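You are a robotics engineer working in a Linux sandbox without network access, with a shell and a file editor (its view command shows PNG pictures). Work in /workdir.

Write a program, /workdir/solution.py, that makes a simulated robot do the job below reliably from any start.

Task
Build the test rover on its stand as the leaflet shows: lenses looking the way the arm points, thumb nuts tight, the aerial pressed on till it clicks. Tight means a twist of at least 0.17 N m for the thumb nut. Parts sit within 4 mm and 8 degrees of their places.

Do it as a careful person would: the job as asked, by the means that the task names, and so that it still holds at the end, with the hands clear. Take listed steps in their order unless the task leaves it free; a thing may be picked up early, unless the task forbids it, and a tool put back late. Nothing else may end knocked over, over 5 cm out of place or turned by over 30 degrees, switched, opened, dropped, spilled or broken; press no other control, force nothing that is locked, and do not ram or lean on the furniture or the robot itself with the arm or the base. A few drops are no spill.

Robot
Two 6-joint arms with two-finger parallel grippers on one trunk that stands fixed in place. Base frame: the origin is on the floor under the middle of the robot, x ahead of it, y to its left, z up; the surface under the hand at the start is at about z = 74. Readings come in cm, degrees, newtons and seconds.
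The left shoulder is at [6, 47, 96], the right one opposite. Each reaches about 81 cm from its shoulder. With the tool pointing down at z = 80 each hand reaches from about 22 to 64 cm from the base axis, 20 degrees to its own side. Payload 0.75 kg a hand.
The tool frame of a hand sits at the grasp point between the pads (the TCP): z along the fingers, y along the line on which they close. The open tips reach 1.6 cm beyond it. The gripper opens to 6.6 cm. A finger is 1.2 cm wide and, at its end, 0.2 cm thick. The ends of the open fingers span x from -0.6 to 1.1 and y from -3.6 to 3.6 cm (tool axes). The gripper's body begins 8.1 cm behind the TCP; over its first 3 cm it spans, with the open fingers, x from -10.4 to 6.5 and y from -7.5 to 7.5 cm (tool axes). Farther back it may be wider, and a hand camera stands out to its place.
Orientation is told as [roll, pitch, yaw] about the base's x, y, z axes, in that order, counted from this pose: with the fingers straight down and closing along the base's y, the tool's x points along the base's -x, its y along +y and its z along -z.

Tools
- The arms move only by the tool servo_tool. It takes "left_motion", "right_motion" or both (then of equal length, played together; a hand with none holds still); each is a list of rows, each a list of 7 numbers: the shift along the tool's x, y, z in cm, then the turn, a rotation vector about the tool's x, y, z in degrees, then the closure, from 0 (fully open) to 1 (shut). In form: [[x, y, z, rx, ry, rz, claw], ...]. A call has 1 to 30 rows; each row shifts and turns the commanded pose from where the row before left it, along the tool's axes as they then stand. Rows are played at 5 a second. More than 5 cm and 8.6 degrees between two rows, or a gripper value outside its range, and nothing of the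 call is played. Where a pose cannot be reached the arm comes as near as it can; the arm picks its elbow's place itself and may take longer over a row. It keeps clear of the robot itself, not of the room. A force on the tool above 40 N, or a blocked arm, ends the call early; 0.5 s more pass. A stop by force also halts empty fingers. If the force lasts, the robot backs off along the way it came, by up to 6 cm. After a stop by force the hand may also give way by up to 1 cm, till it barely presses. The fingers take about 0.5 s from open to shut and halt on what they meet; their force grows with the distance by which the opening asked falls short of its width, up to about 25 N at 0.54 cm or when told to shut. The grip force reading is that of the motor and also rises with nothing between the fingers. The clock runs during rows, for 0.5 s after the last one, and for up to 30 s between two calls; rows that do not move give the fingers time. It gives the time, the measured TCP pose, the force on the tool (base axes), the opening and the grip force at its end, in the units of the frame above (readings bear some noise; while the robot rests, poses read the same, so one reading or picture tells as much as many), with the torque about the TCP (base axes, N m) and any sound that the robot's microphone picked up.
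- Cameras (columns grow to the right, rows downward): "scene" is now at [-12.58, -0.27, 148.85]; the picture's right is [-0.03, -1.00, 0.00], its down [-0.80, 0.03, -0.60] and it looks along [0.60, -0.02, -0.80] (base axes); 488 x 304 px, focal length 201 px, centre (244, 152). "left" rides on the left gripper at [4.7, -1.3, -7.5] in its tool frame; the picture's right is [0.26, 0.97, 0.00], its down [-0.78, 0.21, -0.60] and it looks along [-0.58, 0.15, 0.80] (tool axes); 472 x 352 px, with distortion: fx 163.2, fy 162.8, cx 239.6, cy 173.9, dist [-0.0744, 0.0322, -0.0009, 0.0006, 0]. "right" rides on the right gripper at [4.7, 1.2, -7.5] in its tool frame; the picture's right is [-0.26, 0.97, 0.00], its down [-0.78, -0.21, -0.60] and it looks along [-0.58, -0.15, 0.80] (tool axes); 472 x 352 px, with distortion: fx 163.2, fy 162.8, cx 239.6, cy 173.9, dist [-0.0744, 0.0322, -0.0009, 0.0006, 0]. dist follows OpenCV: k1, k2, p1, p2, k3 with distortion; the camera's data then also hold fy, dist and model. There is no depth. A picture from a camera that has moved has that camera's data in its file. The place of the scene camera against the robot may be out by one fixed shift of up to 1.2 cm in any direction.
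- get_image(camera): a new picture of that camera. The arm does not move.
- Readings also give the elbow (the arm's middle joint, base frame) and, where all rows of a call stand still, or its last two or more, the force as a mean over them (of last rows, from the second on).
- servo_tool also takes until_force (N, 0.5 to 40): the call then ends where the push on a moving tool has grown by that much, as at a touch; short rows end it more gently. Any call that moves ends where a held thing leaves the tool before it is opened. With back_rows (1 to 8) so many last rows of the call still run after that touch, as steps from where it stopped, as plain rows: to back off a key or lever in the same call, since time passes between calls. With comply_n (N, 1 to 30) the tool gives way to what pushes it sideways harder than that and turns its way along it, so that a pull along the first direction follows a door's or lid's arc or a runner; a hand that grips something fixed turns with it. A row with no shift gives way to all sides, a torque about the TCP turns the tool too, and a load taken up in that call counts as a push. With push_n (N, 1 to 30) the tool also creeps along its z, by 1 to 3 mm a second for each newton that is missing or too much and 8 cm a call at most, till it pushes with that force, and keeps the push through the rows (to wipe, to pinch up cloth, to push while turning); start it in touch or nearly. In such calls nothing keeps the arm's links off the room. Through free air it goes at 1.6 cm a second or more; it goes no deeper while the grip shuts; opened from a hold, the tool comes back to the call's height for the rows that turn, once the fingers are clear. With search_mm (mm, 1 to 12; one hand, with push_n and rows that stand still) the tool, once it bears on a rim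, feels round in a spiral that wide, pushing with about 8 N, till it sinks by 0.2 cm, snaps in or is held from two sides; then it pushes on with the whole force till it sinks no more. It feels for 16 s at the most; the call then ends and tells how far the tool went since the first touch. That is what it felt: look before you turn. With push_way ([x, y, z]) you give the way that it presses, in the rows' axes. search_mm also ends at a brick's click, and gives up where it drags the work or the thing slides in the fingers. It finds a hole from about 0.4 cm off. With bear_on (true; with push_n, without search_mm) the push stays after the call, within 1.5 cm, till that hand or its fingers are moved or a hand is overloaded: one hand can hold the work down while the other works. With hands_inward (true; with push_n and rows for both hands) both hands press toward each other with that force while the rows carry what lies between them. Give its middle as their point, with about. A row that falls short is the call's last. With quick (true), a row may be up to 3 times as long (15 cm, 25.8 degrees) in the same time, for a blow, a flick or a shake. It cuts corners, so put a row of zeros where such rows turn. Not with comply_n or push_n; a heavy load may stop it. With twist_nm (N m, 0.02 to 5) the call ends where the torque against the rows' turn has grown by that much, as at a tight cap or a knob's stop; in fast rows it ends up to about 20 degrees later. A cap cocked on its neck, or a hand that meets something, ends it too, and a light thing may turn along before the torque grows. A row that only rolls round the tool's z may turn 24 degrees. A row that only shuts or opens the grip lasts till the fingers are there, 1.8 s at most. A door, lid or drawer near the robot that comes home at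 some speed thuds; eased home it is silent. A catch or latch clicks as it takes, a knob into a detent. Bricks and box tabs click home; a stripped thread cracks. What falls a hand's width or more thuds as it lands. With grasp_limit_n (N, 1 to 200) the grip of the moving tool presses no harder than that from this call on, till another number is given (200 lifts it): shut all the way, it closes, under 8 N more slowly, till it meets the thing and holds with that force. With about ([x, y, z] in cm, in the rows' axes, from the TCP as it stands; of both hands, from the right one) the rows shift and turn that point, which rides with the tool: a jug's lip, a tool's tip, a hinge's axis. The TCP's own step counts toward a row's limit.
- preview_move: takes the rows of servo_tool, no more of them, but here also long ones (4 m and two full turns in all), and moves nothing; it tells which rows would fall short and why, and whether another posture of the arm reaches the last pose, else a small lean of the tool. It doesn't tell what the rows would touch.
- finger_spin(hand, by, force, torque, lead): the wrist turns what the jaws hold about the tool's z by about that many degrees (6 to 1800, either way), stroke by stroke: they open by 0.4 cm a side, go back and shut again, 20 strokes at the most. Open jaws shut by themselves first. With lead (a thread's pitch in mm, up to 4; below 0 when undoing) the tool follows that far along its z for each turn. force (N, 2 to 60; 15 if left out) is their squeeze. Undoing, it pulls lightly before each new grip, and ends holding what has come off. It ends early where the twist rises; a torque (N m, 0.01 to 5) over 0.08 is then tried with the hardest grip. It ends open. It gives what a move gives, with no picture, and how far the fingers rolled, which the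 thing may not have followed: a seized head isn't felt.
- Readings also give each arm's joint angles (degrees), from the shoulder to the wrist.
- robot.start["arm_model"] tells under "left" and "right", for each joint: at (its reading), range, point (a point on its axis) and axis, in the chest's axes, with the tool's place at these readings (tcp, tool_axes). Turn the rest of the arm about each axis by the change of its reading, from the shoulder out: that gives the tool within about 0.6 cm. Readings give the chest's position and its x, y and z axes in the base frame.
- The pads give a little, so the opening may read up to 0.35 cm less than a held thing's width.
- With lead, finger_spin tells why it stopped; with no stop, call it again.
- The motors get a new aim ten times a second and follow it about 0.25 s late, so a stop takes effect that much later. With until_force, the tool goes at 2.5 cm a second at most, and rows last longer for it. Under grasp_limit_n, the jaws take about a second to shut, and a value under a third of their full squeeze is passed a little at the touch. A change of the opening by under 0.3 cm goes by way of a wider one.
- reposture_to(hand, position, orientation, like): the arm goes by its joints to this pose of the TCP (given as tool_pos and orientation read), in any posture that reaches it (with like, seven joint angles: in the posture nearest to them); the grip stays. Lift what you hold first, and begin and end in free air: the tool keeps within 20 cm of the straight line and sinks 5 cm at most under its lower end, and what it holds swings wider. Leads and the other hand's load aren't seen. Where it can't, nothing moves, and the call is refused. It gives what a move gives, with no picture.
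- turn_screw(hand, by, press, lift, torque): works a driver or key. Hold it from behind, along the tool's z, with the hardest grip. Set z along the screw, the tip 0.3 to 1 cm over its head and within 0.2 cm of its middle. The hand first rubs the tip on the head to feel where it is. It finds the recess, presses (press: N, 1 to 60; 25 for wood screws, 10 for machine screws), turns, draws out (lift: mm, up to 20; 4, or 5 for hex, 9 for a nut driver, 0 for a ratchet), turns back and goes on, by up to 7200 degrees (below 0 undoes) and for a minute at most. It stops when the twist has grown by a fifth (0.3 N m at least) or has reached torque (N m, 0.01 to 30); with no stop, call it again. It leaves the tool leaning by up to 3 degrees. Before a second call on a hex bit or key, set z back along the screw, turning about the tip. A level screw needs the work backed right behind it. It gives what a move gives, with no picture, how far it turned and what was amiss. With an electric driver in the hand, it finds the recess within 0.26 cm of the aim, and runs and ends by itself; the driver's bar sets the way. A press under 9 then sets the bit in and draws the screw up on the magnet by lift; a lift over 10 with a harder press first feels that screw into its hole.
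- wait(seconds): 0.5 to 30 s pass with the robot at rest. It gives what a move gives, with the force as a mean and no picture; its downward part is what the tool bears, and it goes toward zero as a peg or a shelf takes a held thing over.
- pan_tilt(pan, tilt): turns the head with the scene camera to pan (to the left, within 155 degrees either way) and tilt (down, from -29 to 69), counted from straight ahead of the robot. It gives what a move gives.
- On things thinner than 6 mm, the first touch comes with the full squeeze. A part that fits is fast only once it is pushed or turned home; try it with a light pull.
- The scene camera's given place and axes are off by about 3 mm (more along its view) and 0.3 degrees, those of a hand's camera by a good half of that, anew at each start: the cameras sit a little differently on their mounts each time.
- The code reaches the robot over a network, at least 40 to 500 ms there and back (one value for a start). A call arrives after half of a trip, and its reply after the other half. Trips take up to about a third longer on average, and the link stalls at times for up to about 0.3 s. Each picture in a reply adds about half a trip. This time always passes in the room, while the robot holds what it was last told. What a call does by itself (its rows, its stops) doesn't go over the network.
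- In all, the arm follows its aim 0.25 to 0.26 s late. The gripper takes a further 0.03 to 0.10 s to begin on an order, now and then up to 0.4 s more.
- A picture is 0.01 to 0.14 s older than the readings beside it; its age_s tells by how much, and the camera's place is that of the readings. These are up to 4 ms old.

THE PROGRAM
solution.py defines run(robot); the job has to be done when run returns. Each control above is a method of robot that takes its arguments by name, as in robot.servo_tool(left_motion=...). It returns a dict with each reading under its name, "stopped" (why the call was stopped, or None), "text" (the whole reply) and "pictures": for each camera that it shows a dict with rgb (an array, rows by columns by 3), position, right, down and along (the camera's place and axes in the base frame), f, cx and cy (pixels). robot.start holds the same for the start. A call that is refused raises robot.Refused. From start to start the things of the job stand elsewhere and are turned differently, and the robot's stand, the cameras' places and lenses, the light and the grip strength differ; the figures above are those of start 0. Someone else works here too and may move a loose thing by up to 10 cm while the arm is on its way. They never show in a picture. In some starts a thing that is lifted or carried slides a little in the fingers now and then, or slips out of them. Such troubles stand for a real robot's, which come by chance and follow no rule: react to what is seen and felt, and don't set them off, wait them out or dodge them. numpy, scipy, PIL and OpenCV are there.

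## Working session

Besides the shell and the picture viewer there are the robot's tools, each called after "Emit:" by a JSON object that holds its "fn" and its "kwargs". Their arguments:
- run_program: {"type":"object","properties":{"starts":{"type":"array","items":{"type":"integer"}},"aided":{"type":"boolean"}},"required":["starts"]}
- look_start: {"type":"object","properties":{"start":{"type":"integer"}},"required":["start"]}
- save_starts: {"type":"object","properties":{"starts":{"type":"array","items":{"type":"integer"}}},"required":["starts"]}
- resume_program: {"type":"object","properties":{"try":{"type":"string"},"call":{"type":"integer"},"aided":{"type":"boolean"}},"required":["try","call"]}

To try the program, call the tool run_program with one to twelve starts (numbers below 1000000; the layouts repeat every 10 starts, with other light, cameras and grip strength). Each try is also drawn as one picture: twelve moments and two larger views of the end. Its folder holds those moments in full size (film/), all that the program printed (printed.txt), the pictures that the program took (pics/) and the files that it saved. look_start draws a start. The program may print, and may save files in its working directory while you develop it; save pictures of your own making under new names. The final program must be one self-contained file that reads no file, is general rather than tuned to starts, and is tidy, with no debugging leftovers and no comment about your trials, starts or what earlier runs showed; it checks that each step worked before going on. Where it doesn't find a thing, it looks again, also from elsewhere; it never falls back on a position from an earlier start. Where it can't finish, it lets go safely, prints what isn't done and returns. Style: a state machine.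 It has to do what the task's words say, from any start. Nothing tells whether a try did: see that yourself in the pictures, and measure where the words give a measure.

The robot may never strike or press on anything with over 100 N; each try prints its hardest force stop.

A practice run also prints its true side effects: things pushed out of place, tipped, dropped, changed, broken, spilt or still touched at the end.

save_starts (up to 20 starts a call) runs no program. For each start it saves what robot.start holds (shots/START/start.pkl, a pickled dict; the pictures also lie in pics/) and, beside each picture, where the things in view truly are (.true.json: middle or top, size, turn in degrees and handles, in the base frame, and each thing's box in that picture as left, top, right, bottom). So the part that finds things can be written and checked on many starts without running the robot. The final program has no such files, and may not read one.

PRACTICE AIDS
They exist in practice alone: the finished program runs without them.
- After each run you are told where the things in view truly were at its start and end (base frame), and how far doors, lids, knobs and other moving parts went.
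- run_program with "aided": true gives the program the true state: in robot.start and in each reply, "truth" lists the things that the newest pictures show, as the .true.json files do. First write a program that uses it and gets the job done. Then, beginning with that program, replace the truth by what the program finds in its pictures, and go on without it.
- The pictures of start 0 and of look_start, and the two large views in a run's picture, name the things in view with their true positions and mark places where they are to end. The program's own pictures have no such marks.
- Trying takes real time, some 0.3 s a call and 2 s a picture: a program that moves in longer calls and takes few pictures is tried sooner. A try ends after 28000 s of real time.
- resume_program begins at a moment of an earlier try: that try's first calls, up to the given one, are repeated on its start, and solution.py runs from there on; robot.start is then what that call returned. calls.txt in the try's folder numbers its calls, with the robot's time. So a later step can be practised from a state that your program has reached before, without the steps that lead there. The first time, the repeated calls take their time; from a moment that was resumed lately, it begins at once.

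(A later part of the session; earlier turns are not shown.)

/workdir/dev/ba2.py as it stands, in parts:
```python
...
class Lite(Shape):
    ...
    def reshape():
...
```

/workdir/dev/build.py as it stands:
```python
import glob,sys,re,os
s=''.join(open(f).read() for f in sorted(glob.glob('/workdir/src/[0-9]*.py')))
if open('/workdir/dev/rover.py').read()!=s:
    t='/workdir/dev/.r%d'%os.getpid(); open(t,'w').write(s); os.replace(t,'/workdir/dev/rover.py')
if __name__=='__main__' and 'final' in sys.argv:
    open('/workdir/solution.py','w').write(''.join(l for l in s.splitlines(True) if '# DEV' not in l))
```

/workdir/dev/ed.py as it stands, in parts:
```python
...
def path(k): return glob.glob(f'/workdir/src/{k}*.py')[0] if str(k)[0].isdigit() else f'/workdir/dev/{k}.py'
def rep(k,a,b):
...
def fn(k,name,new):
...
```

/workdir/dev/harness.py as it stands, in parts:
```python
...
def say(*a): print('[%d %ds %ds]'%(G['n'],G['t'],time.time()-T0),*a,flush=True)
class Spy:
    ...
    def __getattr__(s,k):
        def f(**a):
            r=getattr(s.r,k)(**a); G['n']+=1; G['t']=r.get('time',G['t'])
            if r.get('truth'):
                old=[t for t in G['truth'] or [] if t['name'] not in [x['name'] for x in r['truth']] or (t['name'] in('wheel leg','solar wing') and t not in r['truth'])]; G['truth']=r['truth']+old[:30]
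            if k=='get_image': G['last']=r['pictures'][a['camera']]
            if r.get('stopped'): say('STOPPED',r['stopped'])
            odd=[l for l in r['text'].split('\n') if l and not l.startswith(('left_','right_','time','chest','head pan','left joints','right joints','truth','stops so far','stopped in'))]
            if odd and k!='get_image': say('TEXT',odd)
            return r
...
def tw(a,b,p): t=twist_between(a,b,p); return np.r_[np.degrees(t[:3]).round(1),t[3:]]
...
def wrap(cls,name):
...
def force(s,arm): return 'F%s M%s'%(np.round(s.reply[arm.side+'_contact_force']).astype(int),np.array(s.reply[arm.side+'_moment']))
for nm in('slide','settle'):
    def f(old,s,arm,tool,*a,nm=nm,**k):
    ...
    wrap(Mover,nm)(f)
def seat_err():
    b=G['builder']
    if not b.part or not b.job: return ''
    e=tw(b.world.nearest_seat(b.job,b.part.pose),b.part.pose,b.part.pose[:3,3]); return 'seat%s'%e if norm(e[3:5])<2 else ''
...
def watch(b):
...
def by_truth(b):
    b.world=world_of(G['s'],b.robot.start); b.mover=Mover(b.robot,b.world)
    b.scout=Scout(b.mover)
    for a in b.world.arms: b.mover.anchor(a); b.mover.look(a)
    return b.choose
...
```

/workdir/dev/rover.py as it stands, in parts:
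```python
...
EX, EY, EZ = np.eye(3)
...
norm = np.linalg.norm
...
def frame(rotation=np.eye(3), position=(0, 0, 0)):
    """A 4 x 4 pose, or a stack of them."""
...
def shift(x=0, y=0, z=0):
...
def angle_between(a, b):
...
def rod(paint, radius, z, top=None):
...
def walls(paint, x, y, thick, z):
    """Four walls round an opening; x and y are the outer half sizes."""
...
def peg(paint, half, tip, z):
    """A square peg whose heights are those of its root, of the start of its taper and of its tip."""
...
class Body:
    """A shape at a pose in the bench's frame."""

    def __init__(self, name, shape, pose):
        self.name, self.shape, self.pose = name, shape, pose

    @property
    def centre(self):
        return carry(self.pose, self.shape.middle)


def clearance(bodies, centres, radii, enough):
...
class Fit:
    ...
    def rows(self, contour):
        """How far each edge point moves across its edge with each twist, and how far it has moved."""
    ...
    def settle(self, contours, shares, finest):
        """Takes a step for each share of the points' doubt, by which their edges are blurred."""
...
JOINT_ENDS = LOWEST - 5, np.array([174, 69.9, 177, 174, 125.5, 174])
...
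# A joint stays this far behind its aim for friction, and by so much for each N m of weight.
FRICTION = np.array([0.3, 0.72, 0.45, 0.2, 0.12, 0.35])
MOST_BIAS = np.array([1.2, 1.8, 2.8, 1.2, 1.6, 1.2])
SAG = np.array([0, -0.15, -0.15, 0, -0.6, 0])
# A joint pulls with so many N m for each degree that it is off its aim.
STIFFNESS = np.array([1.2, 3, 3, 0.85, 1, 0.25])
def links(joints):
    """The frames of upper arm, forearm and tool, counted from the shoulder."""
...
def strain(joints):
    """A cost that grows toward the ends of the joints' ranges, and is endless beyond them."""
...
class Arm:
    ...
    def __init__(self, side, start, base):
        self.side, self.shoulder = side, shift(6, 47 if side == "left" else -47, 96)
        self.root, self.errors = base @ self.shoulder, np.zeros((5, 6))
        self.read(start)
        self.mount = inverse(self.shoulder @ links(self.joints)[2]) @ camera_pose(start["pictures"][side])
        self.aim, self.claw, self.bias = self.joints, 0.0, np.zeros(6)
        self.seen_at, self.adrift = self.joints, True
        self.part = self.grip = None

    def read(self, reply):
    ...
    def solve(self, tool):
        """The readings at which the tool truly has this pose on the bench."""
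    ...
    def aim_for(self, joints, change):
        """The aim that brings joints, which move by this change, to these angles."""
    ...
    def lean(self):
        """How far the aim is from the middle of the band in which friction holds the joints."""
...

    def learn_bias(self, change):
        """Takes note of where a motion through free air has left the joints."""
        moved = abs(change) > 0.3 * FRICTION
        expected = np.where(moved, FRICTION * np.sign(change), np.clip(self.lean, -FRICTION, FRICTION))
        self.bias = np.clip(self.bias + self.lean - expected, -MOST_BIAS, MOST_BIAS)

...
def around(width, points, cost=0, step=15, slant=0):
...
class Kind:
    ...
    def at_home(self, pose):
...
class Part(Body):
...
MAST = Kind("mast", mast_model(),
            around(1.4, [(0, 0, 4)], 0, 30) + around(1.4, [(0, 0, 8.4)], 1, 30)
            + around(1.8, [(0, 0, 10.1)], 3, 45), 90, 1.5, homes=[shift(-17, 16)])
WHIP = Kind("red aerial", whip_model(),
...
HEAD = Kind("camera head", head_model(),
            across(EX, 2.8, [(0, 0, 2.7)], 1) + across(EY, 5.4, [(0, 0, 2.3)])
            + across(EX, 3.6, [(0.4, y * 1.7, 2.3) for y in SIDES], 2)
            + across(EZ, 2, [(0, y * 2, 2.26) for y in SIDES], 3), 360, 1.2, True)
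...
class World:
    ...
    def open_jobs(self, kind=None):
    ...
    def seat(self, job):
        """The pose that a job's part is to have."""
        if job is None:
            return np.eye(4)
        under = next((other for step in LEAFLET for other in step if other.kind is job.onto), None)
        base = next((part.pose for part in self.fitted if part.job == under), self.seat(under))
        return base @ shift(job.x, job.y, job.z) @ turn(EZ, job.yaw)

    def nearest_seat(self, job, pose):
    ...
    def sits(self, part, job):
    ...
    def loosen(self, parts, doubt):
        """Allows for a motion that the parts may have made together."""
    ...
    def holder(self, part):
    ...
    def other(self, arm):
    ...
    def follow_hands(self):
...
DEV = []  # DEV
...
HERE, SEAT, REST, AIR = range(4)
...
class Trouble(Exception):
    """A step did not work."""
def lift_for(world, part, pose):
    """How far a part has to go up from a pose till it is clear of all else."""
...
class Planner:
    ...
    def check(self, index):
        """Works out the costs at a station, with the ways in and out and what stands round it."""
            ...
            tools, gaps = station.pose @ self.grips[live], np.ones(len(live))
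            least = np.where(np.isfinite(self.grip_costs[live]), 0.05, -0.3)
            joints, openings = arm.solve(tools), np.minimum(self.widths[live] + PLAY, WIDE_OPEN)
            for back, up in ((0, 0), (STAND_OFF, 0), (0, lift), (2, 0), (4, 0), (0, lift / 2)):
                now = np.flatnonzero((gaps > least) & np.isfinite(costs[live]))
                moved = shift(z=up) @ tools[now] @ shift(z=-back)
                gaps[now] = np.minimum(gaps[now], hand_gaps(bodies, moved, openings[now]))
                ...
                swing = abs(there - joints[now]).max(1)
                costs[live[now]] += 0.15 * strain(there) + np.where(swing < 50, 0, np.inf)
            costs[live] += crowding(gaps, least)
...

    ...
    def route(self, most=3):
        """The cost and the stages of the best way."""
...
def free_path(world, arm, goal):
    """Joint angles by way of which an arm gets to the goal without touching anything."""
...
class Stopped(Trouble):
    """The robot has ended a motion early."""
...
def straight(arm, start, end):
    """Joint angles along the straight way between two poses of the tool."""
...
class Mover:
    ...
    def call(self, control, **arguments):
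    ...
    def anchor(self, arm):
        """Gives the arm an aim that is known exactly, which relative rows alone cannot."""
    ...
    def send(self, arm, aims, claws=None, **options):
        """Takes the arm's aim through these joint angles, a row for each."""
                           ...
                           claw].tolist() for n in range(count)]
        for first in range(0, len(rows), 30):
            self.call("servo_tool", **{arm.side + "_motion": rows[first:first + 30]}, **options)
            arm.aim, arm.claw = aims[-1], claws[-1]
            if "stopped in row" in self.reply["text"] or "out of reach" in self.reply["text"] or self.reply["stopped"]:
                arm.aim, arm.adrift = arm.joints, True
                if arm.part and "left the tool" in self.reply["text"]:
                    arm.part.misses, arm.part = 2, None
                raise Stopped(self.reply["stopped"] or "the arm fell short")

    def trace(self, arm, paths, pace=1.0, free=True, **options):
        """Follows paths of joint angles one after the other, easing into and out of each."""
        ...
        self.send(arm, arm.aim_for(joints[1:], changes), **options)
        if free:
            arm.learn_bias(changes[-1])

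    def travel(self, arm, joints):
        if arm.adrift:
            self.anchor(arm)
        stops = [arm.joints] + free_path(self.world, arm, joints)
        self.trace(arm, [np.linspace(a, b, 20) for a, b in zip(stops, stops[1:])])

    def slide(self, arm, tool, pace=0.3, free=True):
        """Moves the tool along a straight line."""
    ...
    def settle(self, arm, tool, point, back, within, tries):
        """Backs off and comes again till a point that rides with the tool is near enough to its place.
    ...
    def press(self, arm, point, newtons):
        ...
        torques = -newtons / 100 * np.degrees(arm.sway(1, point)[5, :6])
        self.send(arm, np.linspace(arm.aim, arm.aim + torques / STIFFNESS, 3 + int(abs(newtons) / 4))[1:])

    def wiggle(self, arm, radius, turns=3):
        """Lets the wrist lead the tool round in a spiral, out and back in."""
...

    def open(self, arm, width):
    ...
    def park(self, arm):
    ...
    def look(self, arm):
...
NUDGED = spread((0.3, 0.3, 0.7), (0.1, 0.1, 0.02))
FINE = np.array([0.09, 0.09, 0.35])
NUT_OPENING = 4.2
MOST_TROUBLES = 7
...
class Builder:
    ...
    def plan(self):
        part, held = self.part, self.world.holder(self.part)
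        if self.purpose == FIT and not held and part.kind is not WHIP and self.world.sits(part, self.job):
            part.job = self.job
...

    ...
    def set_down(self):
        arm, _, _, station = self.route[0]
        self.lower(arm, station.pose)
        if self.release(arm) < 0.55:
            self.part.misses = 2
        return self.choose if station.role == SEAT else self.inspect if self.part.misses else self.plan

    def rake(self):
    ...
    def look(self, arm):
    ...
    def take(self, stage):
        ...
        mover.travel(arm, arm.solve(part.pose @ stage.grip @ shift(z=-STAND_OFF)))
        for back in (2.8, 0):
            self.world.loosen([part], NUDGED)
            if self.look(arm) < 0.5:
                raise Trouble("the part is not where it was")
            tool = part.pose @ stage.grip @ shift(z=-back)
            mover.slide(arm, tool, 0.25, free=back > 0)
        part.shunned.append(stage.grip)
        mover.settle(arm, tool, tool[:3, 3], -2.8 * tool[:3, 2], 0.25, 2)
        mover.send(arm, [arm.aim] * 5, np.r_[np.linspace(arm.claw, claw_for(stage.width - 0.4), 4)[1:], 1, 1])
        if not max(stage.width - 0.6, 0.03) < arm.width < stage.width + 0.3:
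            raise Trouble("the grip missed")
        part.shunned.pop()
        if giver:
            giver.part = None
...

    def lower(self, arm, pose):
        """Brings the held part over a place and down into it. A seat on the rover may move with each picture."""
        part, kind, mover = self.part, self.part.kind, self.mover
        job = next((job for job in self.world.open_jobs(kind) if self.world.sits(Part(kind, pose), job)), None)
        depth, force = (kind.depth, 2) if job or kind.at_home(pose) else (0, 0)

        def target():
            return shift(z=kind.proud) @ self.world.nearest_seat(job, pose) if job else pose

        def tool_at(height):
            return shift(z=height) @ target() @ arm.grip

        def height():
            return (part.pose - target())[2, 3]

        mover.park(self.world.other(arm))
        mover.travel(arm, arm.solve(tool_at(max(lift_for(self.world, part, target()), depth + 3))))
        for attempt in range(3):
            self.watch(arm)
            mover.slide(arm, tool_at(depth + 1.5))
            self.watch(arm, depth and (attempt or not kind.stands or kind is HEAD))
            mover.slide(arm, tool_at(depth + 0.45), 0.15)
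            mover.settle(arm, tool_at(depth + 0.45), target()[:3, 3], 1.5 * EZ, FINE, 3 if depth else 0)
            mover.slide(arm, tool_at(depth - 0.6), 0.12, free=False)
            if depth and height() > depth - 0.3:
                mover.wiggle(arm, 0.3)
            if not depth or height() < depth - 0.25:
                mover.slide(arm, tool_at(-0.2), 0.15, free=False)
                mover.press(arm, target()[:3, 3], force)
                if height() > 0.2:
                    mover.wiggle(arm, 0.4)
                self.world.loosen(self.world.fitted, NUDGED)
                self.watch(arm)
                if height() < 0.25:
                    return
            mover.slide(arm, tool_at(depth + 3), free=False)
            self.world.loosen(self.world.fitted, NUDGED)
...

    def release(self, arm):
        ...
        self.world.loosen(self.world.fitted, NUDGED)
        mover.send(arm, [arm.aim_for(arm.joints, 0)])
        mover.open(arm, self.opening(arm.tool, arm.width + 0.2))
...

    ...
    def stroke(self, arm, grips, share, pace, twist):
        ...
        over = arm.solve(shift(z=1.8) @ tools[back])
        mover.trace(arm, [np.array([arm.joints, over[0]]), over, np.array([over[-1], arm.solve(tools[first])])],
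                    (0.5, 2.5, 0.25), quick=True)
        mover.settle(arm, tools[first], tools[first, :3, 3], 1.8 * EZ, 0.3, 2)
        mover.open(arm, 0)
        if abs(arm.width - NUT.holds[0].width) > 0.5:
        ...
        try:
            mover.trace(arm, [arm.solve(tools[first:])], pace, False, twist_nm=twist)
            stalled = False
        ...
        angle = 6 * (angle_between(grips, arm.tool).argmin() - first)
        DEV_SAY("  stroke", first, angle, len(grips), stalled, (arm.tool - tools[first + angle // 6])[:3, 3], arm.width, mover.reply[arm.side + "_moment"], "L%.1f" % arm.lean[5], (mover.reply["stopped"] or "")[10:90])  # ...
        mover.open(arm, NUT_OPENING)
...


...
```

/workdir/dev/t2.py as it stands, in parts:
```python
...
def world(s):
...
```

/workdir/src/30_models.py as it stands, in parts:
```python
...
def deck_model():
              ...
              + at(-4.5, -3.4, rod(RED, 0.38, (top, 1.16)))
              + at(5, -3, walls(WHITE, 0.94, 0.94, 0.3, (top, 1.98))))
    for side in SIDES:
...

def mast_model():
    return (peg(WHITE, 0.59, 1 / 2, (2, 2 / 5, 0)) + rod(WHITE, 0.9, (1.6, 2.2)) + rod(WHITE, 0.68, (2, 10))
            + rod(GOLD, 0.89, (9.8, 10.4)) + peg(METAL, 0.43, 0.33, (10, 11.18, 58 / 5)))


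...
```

```bash
cd /workdir/dev; cat > /tmp/e.py <<'EOF'
from ed import *
rep('50','''FRICTION = np.array([0.3, 0.72, 0.45, 0.2, 0.12, 0.35])
MOST_BIAS = np.array([1.2, 1.8, 2.8, 1.2, 1.6, 1.2])
SAG = np.array([0, -0.15, -0.15, 0, -0.6, 0])''','''FRICTION = np.array([0.2, 0.65, 0.5, 0.16, 0.25, 0.25])
SAG = np.array([0, -0.17, -0.15, -0.8, -0.65, 0])''')
rep('50','''        self.aim, self.claw, self.bias = self.joints, 0.0, np.zeros(6)
        self.seen_at, self.adrift = self.joints, True
''','''        self.aim, self.claw, self.heading = self.joints, 0.0, np.zeros(6)
        self.seen_at, self.strays = self.joints, np.inf
''')
fn('50','Arm.lean',''); rep('50','\n\n    @property\n\n    def learn_bias','\n\n    def learn_bias'); fn('50','Arm.learn_bias','')
fn('75','Mover.call','''    def call(self, arm, control, **arguments):
        self.reply = getattr(self.robot, control)(**arguments)
        text = self.reply["text"]
        for sound in re.findall("snap|click|pop", " ".join(re.findall("heard:.*", text))):
            self.clicked = sound != "pop"
        for each in self.world.arms:
            each.read(self.reply)
        self.world.follow_hands()
        if self.reply["stopped"] or "stopped in row" in text or "out of reach" in text:
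            arm.aim, arm.strays = arm.joints, np.inf
            if arm.part and "left the tool" in text:
                arm.part.misses, arm.part = 2, None
            raise Stopped(self.reply["stopped"] or "the arm fell short")
''')
fn('75','Mover.anchor','''    def aim_at(self, arm, aim):
        """Gives the joints this very aim. Rows are relative, and let it stray a little with each call."""
        aim = np.clip(aim, *JOINT_ENDS)
        tool = arm.shoulder @ links(aim)[2]
        angles = Rotation.from_matrix(tool[:3, :3] * (-1, 1, -1)).as_euler("xyz", degrees=True)
        try:
            self.call(arm, "reposture_to", hand=arm.side, position=tool[:3, 3].tolist(), orientation=angles.tolist(),
                      like=np.insert(aim, 2, 0).tolist())
            arm.aim, arm.strays = aim, 0
        except self.robot.Refused:
            DEV_SAY("REFUSED", aim, __import__("sys").exc_info()[1])  # DEV
            self.send(arm, [aim])

    def step(self, arm, tool):
        """A short and exact motion. A joint that goes on the same way keeps the lag that friction has given it."""
        change = arm.solve(tool) - arm.joints
        if abs(change).max() > 35:
            raise Trouble("out of reach")
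        before = np.zeros(6) if arm.strays else arm.heading
        arm.heading = np.where(abs(change) > 0.04, np.sign(change), before)
        onward = (arm.heading == before) & (before != 0)
        self.aim_at(arm, np.where(onward, arm.aim + change, arm.aim_for(arm.joints + change, arm.heading)))

    def approach(self, arm, tools):
        """Steps through poses, each step making up for the error of the one before."""
        for tool in tools:
            self.step(arm, tool)
        if norm((arm.tool - tools[-1])[:3, 3]) > 0.7:
            raise Trouble("something is in the way")
''')
rep('75','''        for first in range(0, len(rows), 30):
            self.call("servo_tool", **{arm.side + "_motion": rows[first:first + 30]}, **options)
            arm.aim, arm.claw = aims[-1], claws[-1]
            if "stopped in row" in self.reply["text"] or "out of reach" in self.reply["text"] or self.reply["stopped"]:
                arm.aim, arm.adrift = arm.joints, True
                if arm.part and "left the tool" in self.reply["text"]:
                    arm.part.misses, arm.part = 2, None
                raise Stopped(self.reply["stopped"] or "the arm fell short")
''','''        arm.aim, arm.claw, arm.strays = aims[-1], claws[-1], arm.strays + 1
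        for first in range(0, len(rows), 30):
            self.call(arm, "servo_tool", **{arm.side + "_motion": rows[first:first + 30]}, **options)
''')
rep('75','pace=1.0, free=True, **options','pace=1.0, **options')
rep('75','''        if free:
            arm.learn_bias(changes[-1])
''','')
rep('75','''        if arm.adrift:
            self.anchor(arm)
        stops = [arm.joints] + free_path(self.world, arm, joints)''','''        if arm.strays > 12:
            self.relax(arm)
        stops = [arm.joints] + free_path(self.world, arm, np.clip(joints, *JOINT_ENDS))''')
fn('75','Mover.slide','''    def slide(self, arm, tool, pace=0.3):
        """Moves the tool along a straight line."""
        self.trace(arm, [straight(arm, arm.tool, tool)], pace)
''')
fn('75','Mover.settle','''    def relax(self, arm):
        """Aims at where the arm is, so that it pushes on nothing."""
        arm.heading = np.zeros(6)
        self.aim_at(arm, arm.aim_for(arm.joints, 0))
''')
rep('75','self.send(arm, np.linspace(arm.aim, arm.aim + torques / STIFFNESS, 3 + int(abs(newtons) / 4))[1:])','self.aim_at(arm, arm.aim + torques / STIFFNESS)')
rep('75','def wiggle(self, arm, radius, turns=3)','def wiggle(self, arm, radius=0.7, turns=3)')
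open(path('75'),'a').write('''

class Descent:
    """The way of a held part down into a place. A seat on the rover may move with each picture.

    It keeps the odds of where the hole truly is, which fall wherever the part has met the rim.
    """

    OFFSETS = np.mgrid[-12:13, -12:13].reshape(2, -1).T / 20
    CATCH = 0.13

    def __init__(self, mover, arm, pose):
        self.mover, self.world, self.arm, self.part, self.pose = mover, mover.world, arm, arm.part, pose
        kind = self.part.kind
        self.job = next((job for job in self.world.open_jobs(kind) if self.world.sits(Part(kind, pose), job)), None)
        self.depth = kind.depth if self.job or kind.at_home(pose) else 0
        self.odds = np.exp(-(norm(self.OFFSETS, axis=1) / 0.2) ** 1.5)

    @property
    def target(self):
        return shift(z=self.part.kind.proud) @ self.world.nearest_seat(self.job, self.pose) if self.job else self.pose

    @property
    def height(self):
        return (self.part.pose - self.target)[2, 3]

    @property
    def give(self):
        """How far the aim may run on past a touch, before the push would turn the part in the fingers."""
        tool = self.arm.tool
        lever = abs(np.cross((self.part.pose - tool)[:3, 3], EZ) @ tool[:3, 1])
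        return np.clip(1.2 / (lever + 0.1), 0.3, 0.9)

    def tool_at(self, height):
        offset = self.OFFSETS[(self.odds @ self.catches(self.OFFSETS)).argmax()]
        return shift(*offset, height) @ self.target @ self.arm.grip

    def catches(self, offsets):
        return np.exp(-(cdist(self.OFFSETS, offsets) / self.CATCH) ** 4)

    def sink(self, floor, give):
        """Steps down to a height, or till something holds the part back by `give`. Gives by how much it is held."""
        lag = 0
        for count in range(30):
            before = self.height
            if before < floor or lag > give:
                break
            stride = 0.28 if -0.6 < before - self.depth < 0.5 else 0.42
            free = lag < 0.15 and before > self.depth - 0.05
            self.mover.step(self.arm, self.tool_at(before - stride) if free else shift(z=-stride) @ self.arm.tool)
            lag = max(lag + stride - (before - self.height), 0) if count > 1 else 0
            if lag < 0.15 and free:
                lag /= 2
        return lag

    def missed(self):
        self.odds *= 1 - 0.85 * self.catches([(self.part.pose - self.target)[:2, 3]])[:, 0]
        self.mover.step(self.arm, shift(z=max(self.depth - self.height, 0) + 1.4) @ self.arm.tool)
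''')
fn('80','Builder.lower','''    def lower(self, arm, pose):
        """Brings the held part over a place and down into it, feeling for the hole where it meets the rim."""
        mover, way = self.mover, Descent(self.mover, arm, pose)
        mover.park(self.world.other(arm))
        mover.travel(arm, arm.solve(way.tool_at(max(lift_for(self.world, self.part, way.target), way.depth + 3))))
        self.watch(arm)
        mover.slide(arm, way.tool_at(way.depth + 1.7))
        for attempt in range(12):
            if attempt % 3 == 0:
                self.watch(arm, way.depth and (attempt or not self.part.kind.stands or self.part.kind is HEAD))
            lag = way.sink(way.depth - 0.6, way.give if way.depth else 0.3)
            if not way.depth and way.height < 0.4 + 0.4 * attempt:
                return
            if way.height < way.depth - 0.4 and lag > way.give / 2:
                self.watch(arm)
            if way.height < way.depth - 0.35 and self.push_home(way):
                return
            way.missed()
            self.world.loosen(self.world.fitted, NUDGED / 4)
        self.part.shunned.append(arm.grip)
        raise Trouble("it does not go in")

    def push_home(self, way):
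        """Takes a part that has entered its hole to the bottom, shaking it where it binds. Tells whether it is there."""
        for _ in range(3):
            way.sink(-0.3, way.give + 0.15)
            if way.height > 0.15:
                self.mover.wiggle(way.arm)
            self.world.loosen(self.world.fitted, NUDGED)
            self.watch(way.arm)
            if not 0.22 < way.height < way.depth - 0.3:
                break
            self.mover.relax(way.arm)
            self.mover.step(way.arm, shift(z=way.height) @ way.target @ way.arm.grip)
        return way.height < 0.27
''')
rep('80','''        for back in (2.8, 0):
            self.world.loosen([part], NUDGED)
            if self.look(arm) < 0.5:
                raise Trouble("the part is not where it was")
            tool = part.pose @ stage.grip @ shift(z=-back)
            mover.slide(arm, tool, 0.25, free=back > 0)
        part.shunned.append(stage.grip)
        mover.settle(arm, tool, tool[:3, 3], -2.8 * tool[:3, 2], 0.25, 2)
''','''        part.shunned.append(stage.grip)
        for backs in ((4.2, 2.8), (1.7, 0.7, 0)):
            self.world.loosen([part], NUDGED)
            if self.look(arm) < 0.5:
                raise Trouble("the part is not where it was")
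            mover.approach(arm, [part.pose @ stage.grip @ shift(z=-back) for back in backs])
''')
rep('80','mover.send(arm, [arm.aim_for(arm.joints, 0)])','mover.relax(arm)')
rep('80','FINE = np.array([0.09, 0.09, 0.35])\n','')
rep('80','''        mover.trace(arm, [np.array([arm.joints, over[0]]), over, np.array([over[-1], arm.solve(tools[first])])],
                    (0.5, 2.5, 0.25), quick=True)
        mover.settle(arm, tools[first], tools[first, :3, 3], 1.8 * EZ, 0.3, 2)
''','''        mover.trace(arm, [np.array([arm.joints, over[0]]), over], (0.5, 2.5), quick=True)
        mover.approach(arm, [shift(z=height) @ tools[first] for height in (0.8, 0)])
''')
rep('80','pace, False, twist_nm','pace, twist_nm'); rep('80',' "L%.1f" % arm.lean[5],','')
rep('80','''        part, held = self.part, self.world.holder(self.part)
''','''        part, held = self.part, self.world.holder(self.part)
''')
rep('80','''        arm, _, _, station = self.route[0]
        self.lower(arm, station.pose)
''','''        arm, _, _, station = self.route[0]
        if station.role == REST:
            self.part.shunned.append(arm.grip)
            self.troubles[self.job] += 0.4
        self.lower(arm, station.pose)
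''')
rep('60','''base = next((part.pose for part in self.fitted if part.job == under), self.seat(under))
''','''base = self.seat(under)
        for poses in (part.pose @ part.kind.twins for part in self.fitted if part.job == under):
            base = poses[angle_between(poses, base).argmin()]
''')
rep('70','''            least = np.where(np.isfinite(self.grip_costs[live]), 0.05, -0.3)
''','''            held = np.isinf(self.grip_costs[live])
            least, lifts = np.where(held, -0.3, 0.05), np.where(held, 0.6, 1)[:, None] * lift * EZ
''')
rep('70','(0, lift), (2, 0), (4, 0), (0, lift / 2)):','(0, 1), (2, 0), (4, 0), (0, 0.5)):')
rep('70','moved = shift(z=up) @ tools[now]','moved = frame(position=up * lifts[now]) @ tools[now]')
rep('70','0.15 * strain(there)','0.3 * strain(there)')
fn('30','mast_model','''def mast_model():
    return (peg(WHITE, 0.59, 0.5, (2.2, 0.4, 0)) + rod(WHITE, 0.9, (1.97, 2.58)) + rod(WHITE, 0.7, (2.2, 10))
            + rod(GOLD, 0.89, (9.82, 10.41)) + peg(METAL, 0.43, 0.34, (10, 11.2, 11.6)))
''')
rep('30','walls(WHITE, 0.94, 0.94, 0.3, (top, 1.98))','walls(WHITE, 0.9, 0.9, 0.27, (top, 2.04))')
rep('55','around(1.4, [(0, 0, 4)], 0, 30)','around(1.4, [(0, 0, 4.6)], 0, 30)'); rep('55','90, 1.5, homes=[shift(-17, 16)]','90, 1.6, homes=[shift(-17, 16)]')
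s=open('harness.py').read(); a=s.index("for nm in('slide','settle')"); b=s.index('def seat_err')
s=s[:a]+'''@wrap(Mover,'approach')
def _(old,s,arm,tools):
    try: old(s,arm,tools)
    finally: say('    approach',arm.side[0],'err',tw(tools[-1],arm.tool,tools[-1][:3,3]))
@wrap(Mover,'step')
def _(old,s,arm,t):
    old(s,arm,t); d=G.get('way')
    if d: G['trail'].append('%d,%d,%d'%tuple((100*(d.part.pose-d.target)[:3,3]).round()))
@wrap(Descent,'sink')
def _(old,s,floor,give):
    G['way'],G['trail']=s,[]
    try: r=old(s,floor,give)
    finally: G['way']=None
    say('    sink',s.arm.side[0],'to %d,%d'%tuple((100*(s.tool_at(0)-s.target@s.arm.grip)[:2,3]).round()),':',' '.join(G['trail']),'lag %.2f/%.2f'%(r,give),tw(s.target,s.part.pose,EZ)[:3]); return r
@wrap(Mover,'aim_at')
def _(old,s,arm,aim):
    q0,a0=arm.joints,arm.aim
    try: return old(s,arm,aim)
    finally: LOG.append(dict(n=G['n'],side=arm.side,q0=q0,a0=a0,aims=np.array([aim]),q=arm.joints,held=arm.part and arm.part.name,by='aim',F=s.reply[arm.side+'_contact_force'],M=s.reply[arm.side+'_moment']))
'''+s[b:]
s=s.replace("b.mover.anchor(a); ","").replace("            if k=='get_image': G['last']","            if G['t']>G.get('until',9999): raise SystemError\n            if k=='get_image': G['last']")
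open('harness.py','w').write(s)
EOF
./py /tmp/e.py; ./py build.py; grep -n "settle(\|\.bias\|adrift\|anchor\|\.lean\|free=" ../src/[5-8]*.py; ./l2 028s107 438 447 "PLAN|in_hand False" | cut -c1-130; ./l2 028s107 662 713 "PLAN|travel|press|slide|in_hand False|wiggle" | cut -c1-130
```

```text
../src/50_arm.py:136:        return joints + SAG * loads(joints) + self.bias + FRICTION * np.tanh(change / (0.3 * FRICTION))
../src/65_find.py:180:        fit.settle(contours, shares, finest)
438 slide l err [-.2 -.2 .3 .19 .09 .03] F[0 0 -4] 
439 travel left [0 -25 100 0 100 92] dq [.06 -1.05 .04 -.45 .21 -.34]
440 look 132 right .86 c.0 .07 .86/19 m[-.2 .4 -0. -.1 .09 -.15] e [.07 .07 .01] y65/66 t56/55
440 route .9 (0.0s) [('right', 2.08, 'SEAT', 'tilt 38')]
440 FIT wheel leg (-7.8, 5.53)
441 travel right [37 54 41 -16 48 -151] dq [-.16 -.38 .49 .34 -.45 -.46]
442 look 133 right .86 c.2 .05 .63/37 m[-.5 .2 .6 -.09 -.05 -.05] e [-.11 .03 -.15] y91/91 t0/1
443 slide r err [-.1 -0. .3 .11 .03 .05] F[-3 -3 1] seat[-.1 -0. .3 .11 .01 3.55]
444 look 134 right .82 c.1 .02 .67/42 m[.6 .3 -.2 -.01 .06 -.06] e [-.13 .06 -.17] y90/91 t1/0
445 travel left [-29 69 27 -67 53 -29] dq [-.33 -1.93 .8 .1 -.39 .83]
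446 STOPPED stopped in row 1 (left hand): the force on the tool passed its limit at 40 N (the readings are from after the stop); t
446 TROUBLE stopped in row 1 (left hand): the force on the tool passed its limit at 40 N (the readings are from after the stop); t
446 RECOVER wheel leg (-7.8, 5.53)
662 look 201 right .82 c.1 .08
662 admit computer [-18.6 -24.8 1.5] .87 e [-.01 .02 -.02] y-12/-13 t0/0
662 route 3.2 (0.3s) [('right', 4.2, 'SEAT', 'tilt 8')]
662 PICK computer (3.8, 0)
664 look 202 right .88 c.1 .10 .88/111 m[0. -.4 -.1 0. -.03 .16] e [-0. -.01 .14] y-13/-13 t0/0
666 look 203 right .85 c.1 .02 .87/79 m[-.3 -.3 -.2 .01 -.01 -.05] e [0. -.02 .09] y-13/-13 t1/0
667 settle r err [-.2 .2 .3 -.02 -.11 .1] F[1 0 2] 
670 look 204 right .87 c.1 .05 .82/59 m[.5 -0. -.1 .05 .04 -.09] e [-.01 -.05 .06] y-12/-12 t1/1
670 route 1.4 (0.2s) [('right', 4.1, 'SEAT', 'tilt 8')]
670 FIT computer (3.8, 0)
672 look 205 right .85 c.1 .07 .89/44 m[-0. .2 0. .04 .01 .03] e [.06 .05 .12] y-90/-90 t1/1
674 look 206 right .84 c.0 .03 .81/51 m[-.2 -.5 .5 .05 0. -.01] e [.09 .04 .12] y-89/-90 t0/1
678 settle r err [.2 -0. -.1 -.03 .17 -.03] F[1 0 2] seat[.2 -0. -.1 -.03 .16 1.12]
682 look 207 right .84 c.0 .02 .76/49 m[1.9 .6 -.6 -.02 .01 -.01] e [.1 .05 .07] y-91/-91 t2/3
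684 look 208 right .84 c.0 .05 .80/51 m[.3 -.2 .3 .01 -0. .04] e [.07 .05 .1] y-89/-89 t1/1
687 look 209 left .82 c.5 .18 .79/41 m[.1 .2 0. .04 .03 -.03] e [.07 -.09 .04] y-89/-89 t1/1
692 settle r err [.3 -.5 .1 .3 .18 .3] F[0 -1 2] seat[.3 -.5 .1 .27 .17 1.45]
698 look 210 right .84 c.1 .07 .80/28 m[1.6 -.7 .4 -0. -.02 -.02] e [.15 -.04 -.08] y-89/-90 t2/10
700 look 211 right .85 c.1 .07 .78/57 m[2. 1. -.7 .01 .06 -.07] e [.13 .06 -.05] y-90/-90 t3/8
702 look 212 right .83 c.1 .06 .73/51 m[1.1 .4 -.2 -0. -.02 -.14] e [.13 .04 -.31] y-89/-89 t1/6
704 look 213 left .80 c.2 .07 .47/43 m[.3 -.4 .1 .01 .03 .01] e [.03 -.13 -.32] y-89/-89 t1/6
708 settle r err [.1 0. -0. 0. -.02 .13] F[0 0 2] seat[.1 0. -0. 0. -.02 1.28]
712 look 214 right .81 c.1 .05 .63/34 m[.8 -.5 0. -.01 -.02 .06] e [.14 .05 -.27] y-90/-90 t1/9
712 in_hand True [1.4 175.4 -1.7 .44 -.01 2.87] [.69 .61 .82 .83 .68]
713 look 215 right .82 c.1 .02 .80/37 m[.6 -.1 -.4 .04 .06 -.16] e [.22 .08 -.25] y91/-90 t174/9
713 TROUBLE it has turned in the fingers in ['fit', 'lower', 'watch']
713 RECOVER computer (3.8, 0)
```

```bash
cd /workdir; ls; wc -l src/*; cat src/50_arm.py
```

```text
dev
pics
runs
shots
solution.py
src
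src_old
start0
tmp
   110 src/10_geometry.py
   258 src/20_shapes.py
   136 src/30_models.py
   254 src/40_vision.py
   157 src/50_arm.py
   120 src/55_parts.py
   186 src/60_world.py
   248 src/65_find.py
   295 src/70_plan.py
   213 src/75_move.py
    85 src/78_scout.py
   394 src/80_build.py
  2456 total


# ---------------------------------------------------------------- the arms

UPPER_ARM, FOREARM, HAND, ELBOW_SET = 30.59, 30.0, 19.98, 11.25
LOWEST = np.array([-100, -95, 24, -165, 10, -168])
HIGHEST = np.array([100, 69, 150, 165, 121, 168])
JOINT_ENDS = LOWEST - 5, np.array([174, 69.9, 177, 174, 125.5, 174])
PARKED = np.array([0, -25, 100, 0, 100, 0.])
WIDE_OPEN = 6.6
# A joint stays this far behind its aim for friction, and by so much for each N m of weight.
FRICTION = np.array([0.2, 0.65, 0.5, 0.16, 0.25, 0.25])
SAG = np.array([0, -0.17, -0.15, -0.8, -0.65, 0])
# A joint pulls with so many N m for each degree that it is off its aim.
STIFFNESS = np.array([1.2, 3, 3, 0.85, 1, 0.25])


def links(joints):
    """The frames of upper arm, forearm and tool, counted from the shoulder."""
    waist, shoulder, elbow, roll, wrist, spin = np.moveaxis(joints, -1, 0)
    upper = turn(EZ, waist) @ turn(EY, shoulder + ELBOW_SET)
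    fore = upper @ shift(z=UPPER_ARM) @ turn(EY, elbow - ELBOW_SET) @ turn(EZ, roll)
    return upper, fore, fore @ shift(z=FOREARM) @ turn(EY, wrist) @ turn(EZ, spin) @ shift(z=HAND)


def joints_for(tool):
    """The joint angles that bring the tool to a pose, or stretch the arm toward it."""
    x, y, z = np.moveaxis(tool[..., :3, 3] - HAND * tool[..., :3, 2], -1, 0)
    span = np.sqrt(x * x + y * y + z * z)
    waist, slant = np.arctan2(y, x), np.arccos(z / span)
    upper, fore = (np.arccos(np.clip((a * a + span * span - b * b) / (2 * a * span), -1, 1))
                   for a, b in ((UPPER_ARM, FOREARM), (FOREARM, UPPER_ARM)))
    upper, fore = slant - upper - np.radians(ELBOW_SET), slant + fore
    x, y, z = np.moveaxis(tool[..., :3, :3], (-2, -1), (0, 1))
    x, y = np.cos(waist) * x + np.sin(waist) * y, np.cos(waist) * y - np.sin(waist) * x
    x, z = np.cos(fore) * x - np.sin(fore) * z, np.sin(fore) * x + np.cos(fore) * z
    return np.degrees(np.stack([waist, upper, fore - upper, np.arctan2(y[2], x[2]),
                                np.arccos(np.clip(z[2], -1, 1)), np.arctan2(z[1], -z[0])], -1))


def loads(joints):
    """The torques of the arm's own weight on its joints, in N m."""
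    waist, shoulder, elbow, roll, wrist, _ = np.radians(np.moveaxis(joints, -1, 0))
    out, up = np.sin(shoulder + elbow), np.cos(shoulder + elbow)
    on_elbow = 3.4 * out + 0.8 * (out * np.cos(wrist) + up * np.sin(wrist) * np.cos(roll))
    return np.stack([0 * waist, on_elbow + 5.7 * np.sin(shoulder + np.radians(ELBOW_SET)), on_elbow,
                     -0.8 * out * np.sin(wrist) * np.sin(roll),
                     0.8 * (up * np.sin(wrist) + out * np.cos(wrist) * np.cos(roll)), 0 * waist], -1)


def strain(joints):
    """A cost that grows toward the ends of the joints' ranges, and is endless beyond them."""
    room = np.minimum(joints - LOWEST, HIGHEST - joints)
    cost = (np.maximum(1 - room / (10, 8, 24, 60, 15, 25), 0) ** 2).sum(-1)
    return np.where(room.min(-1) > 0, 4 * cost, np.inf)


def finger_balls():
    balls = []
    for z in (1.5, 1.1, 0.6, 0, -0.7, -1.5, -2.5, -3.7, -5.2, -7):
        radius, half = min(0.12 + 0.155 * (1.65 - z), 1.3), min(0.6 + 0.31 * (1.65 - z), 2.85)
        balls += [(0.25 + side * (half - radius), 1.15 * radius, z, 1.15 * radius) for side in (-1, 0, 1)]
    return np.array(balls)


FINGER_BALLS = finger_balls()
HAND_BALLS = np.array(
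    [(x, 2.2 * y, -9, 1.2) for x in (-2.1, 1.2) for y in (-3, -2, -1, 1, 2, 3)]
    + [(-0.45, 2.7 * y, -10.6, 2.6) for y in (-2, -1, 1, 2)]
    + [(5.2, y, -9.2, 1.5) for y in (-1.3, 1.3)] + [(-8.3, y, -11.8, 3.1) for y in (-1, 1)]
    + [(-4.6, 0, -12.5, 3), (0, 0, -13.5, 4), (0, 0, -17, 3.8), (0, 0, -20, 3.8)])
FOREARM_BALLS = np.array([(0, 0, z, 3.8) for z in (0, 5, 10, 15, 20, 25)])


def hand_balls(width):
    """Balls (x, y, z, radius) that cover the hand at this opening, in the tool's frame."""
    finger = FINGER_BALLS + (0, width / 2, 0, 0)
    return np.vstack([finger, finger * (1, -1, 1, 1), HAND_BALLS])


def camera_pose(picture):
    axes = np.transpose([picture["right"], picture["down"], picture["along"]])
    return frame(Rotation.from_matrix(axes).as_matrix(), picture["position"])


class Arm:
    """One arm: its readings, and the errors by which its true pose differs from them.

    The rows of `errors` are the joints' offsets, their give under load, and twists of the arm's
    root, of the camera on its mount and of the tool. The last holds only near the present posture.
    """

    DRIFT = spread(0.35, 0.1)
    DOUBT = block_diag(np.diag([1, 1, 1, 9, 4, 7]), np.diag([1e-6, 0.01, 0.03, 0.5, 0.5, 1e-6]),
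                       spread(0.5, 1.1), spread(0.2, 0.17), DRIFT)

    def __init__(self, side, start, base):
        self.side, self.shoulder = side, shift(6, 47 if side == "left" else -47, 96)
        self.root, self.errors = base @ self.shoulder, np.zeros((5, 6))
        self.read(start)
        self.mount = inverse(self.shoulder @ links(self.joints)[2]) @ camera_pose(start["pictures"][side])
        self.aim, self.claw, self.heading = self.joints, 0.0, np.zeros(6)
        self.seen_at, self.strays = self.joints, np.inf
        self.part = self.grip = None

    def read(self, reply):
        angles = Rotation.from_euler("xyz", reply[self.side + "_orientation"], degrees=True)
        tool = frame(angles.as_matrix() * (-1, 1, -1), reply[self.side + "_tool_pos"])
        self.joints = joints_for(inverse(self.shoulder) @ tool)
        self.width = reply[self.side + "_gripper_width"]

    def read_picture(self, picture):
        self.joints = joints_for(inverse(self.shoulder) @ camera_pose(picture) @ inverse(self.mount))

    def frames(self, joints, errors=None):
        """The true frames of forearm, tool and camera on the bench."""
        offsets, give, root, mount, drift = np.moveaxis(self.errors if errors is None else errors, -2, 0)
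        _, fore, tool = links(joints + offsets + give * loads(joints))
        root = self.root @ screw(root)
        tool = root @ tool @ screw(drift)
        return root @ fore, tool, tool @ self.mount @ screw(mount)

    @property
    def tool(self):
        return self.frames(self.joints)[1]

    def solve(self, tool):
        """The readings at which the tool truly has this pose on the bench."""
        offsets, give, root, _, drift = self.errors
        joints = joints_for(inverse(self.root @ screw(root)) @ tool @ inverse(screw(drift))) - offsets
        joints -= give * loads(joints)
        return (joints + 180) % 360 - 180

    def aim_for(self, joints, change):
        """The aim that brings joints, which move by this change, to these angles."""
        return joints + SAG * loads(joints) + self.bias + FRICTION * np.tanh(change / (0.3 * FRICTION))

    def sway(self, link, pivot):
        """How the tool (1) or the camera (2) twists about a pivot with each of the errors."""
        nudged = self.errors + 1e-5 * np.eye(30).reshape(30, 5, 6)
        motions = self.frames(self.joints, nudged)[link] @ inverse(self.frames(self.joints)[link])
        return np.c_[motions[:, (2, 0, 1), (1, 2, 0)], carry(motions, pivot) - pivot].T / 1e-5

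    def slack(self):
        """The doubt of a held part's pose, in the tool's axes: it may slide, and turn about the pads."""
        gearing = np.eye(6)
        gearing[3:, :3] = skew((0.3, 0, 0.7) - carry(inverse(self.grip), self.part.shape.middle))
        return gearing @ spread((2, 3, 3), (0.14, 0.07, 0.14)) @ gearing.T

    def balls(self, joints, laden=False):
        """Centres and radii of balls that cover hand and forearm and, if laden, what the hand holds."""
        fore, tool, _ = self.frames(joints)
        hand = hand_balls(self.width)
        if laden and self.part:
            hand = np.vstack([hand, np.pad(carry(inverse(self.grip), self.part.shape.hull), ((0, 0), (0, 1)))])
        return (np.concatenate([carry(tool, hand[:, :3]), carry(fore, FOREARM_BALLS[:, :3])], -2),
                np.r_[hand[:, 3], FOREARM_BALLS[:, 3]])
```

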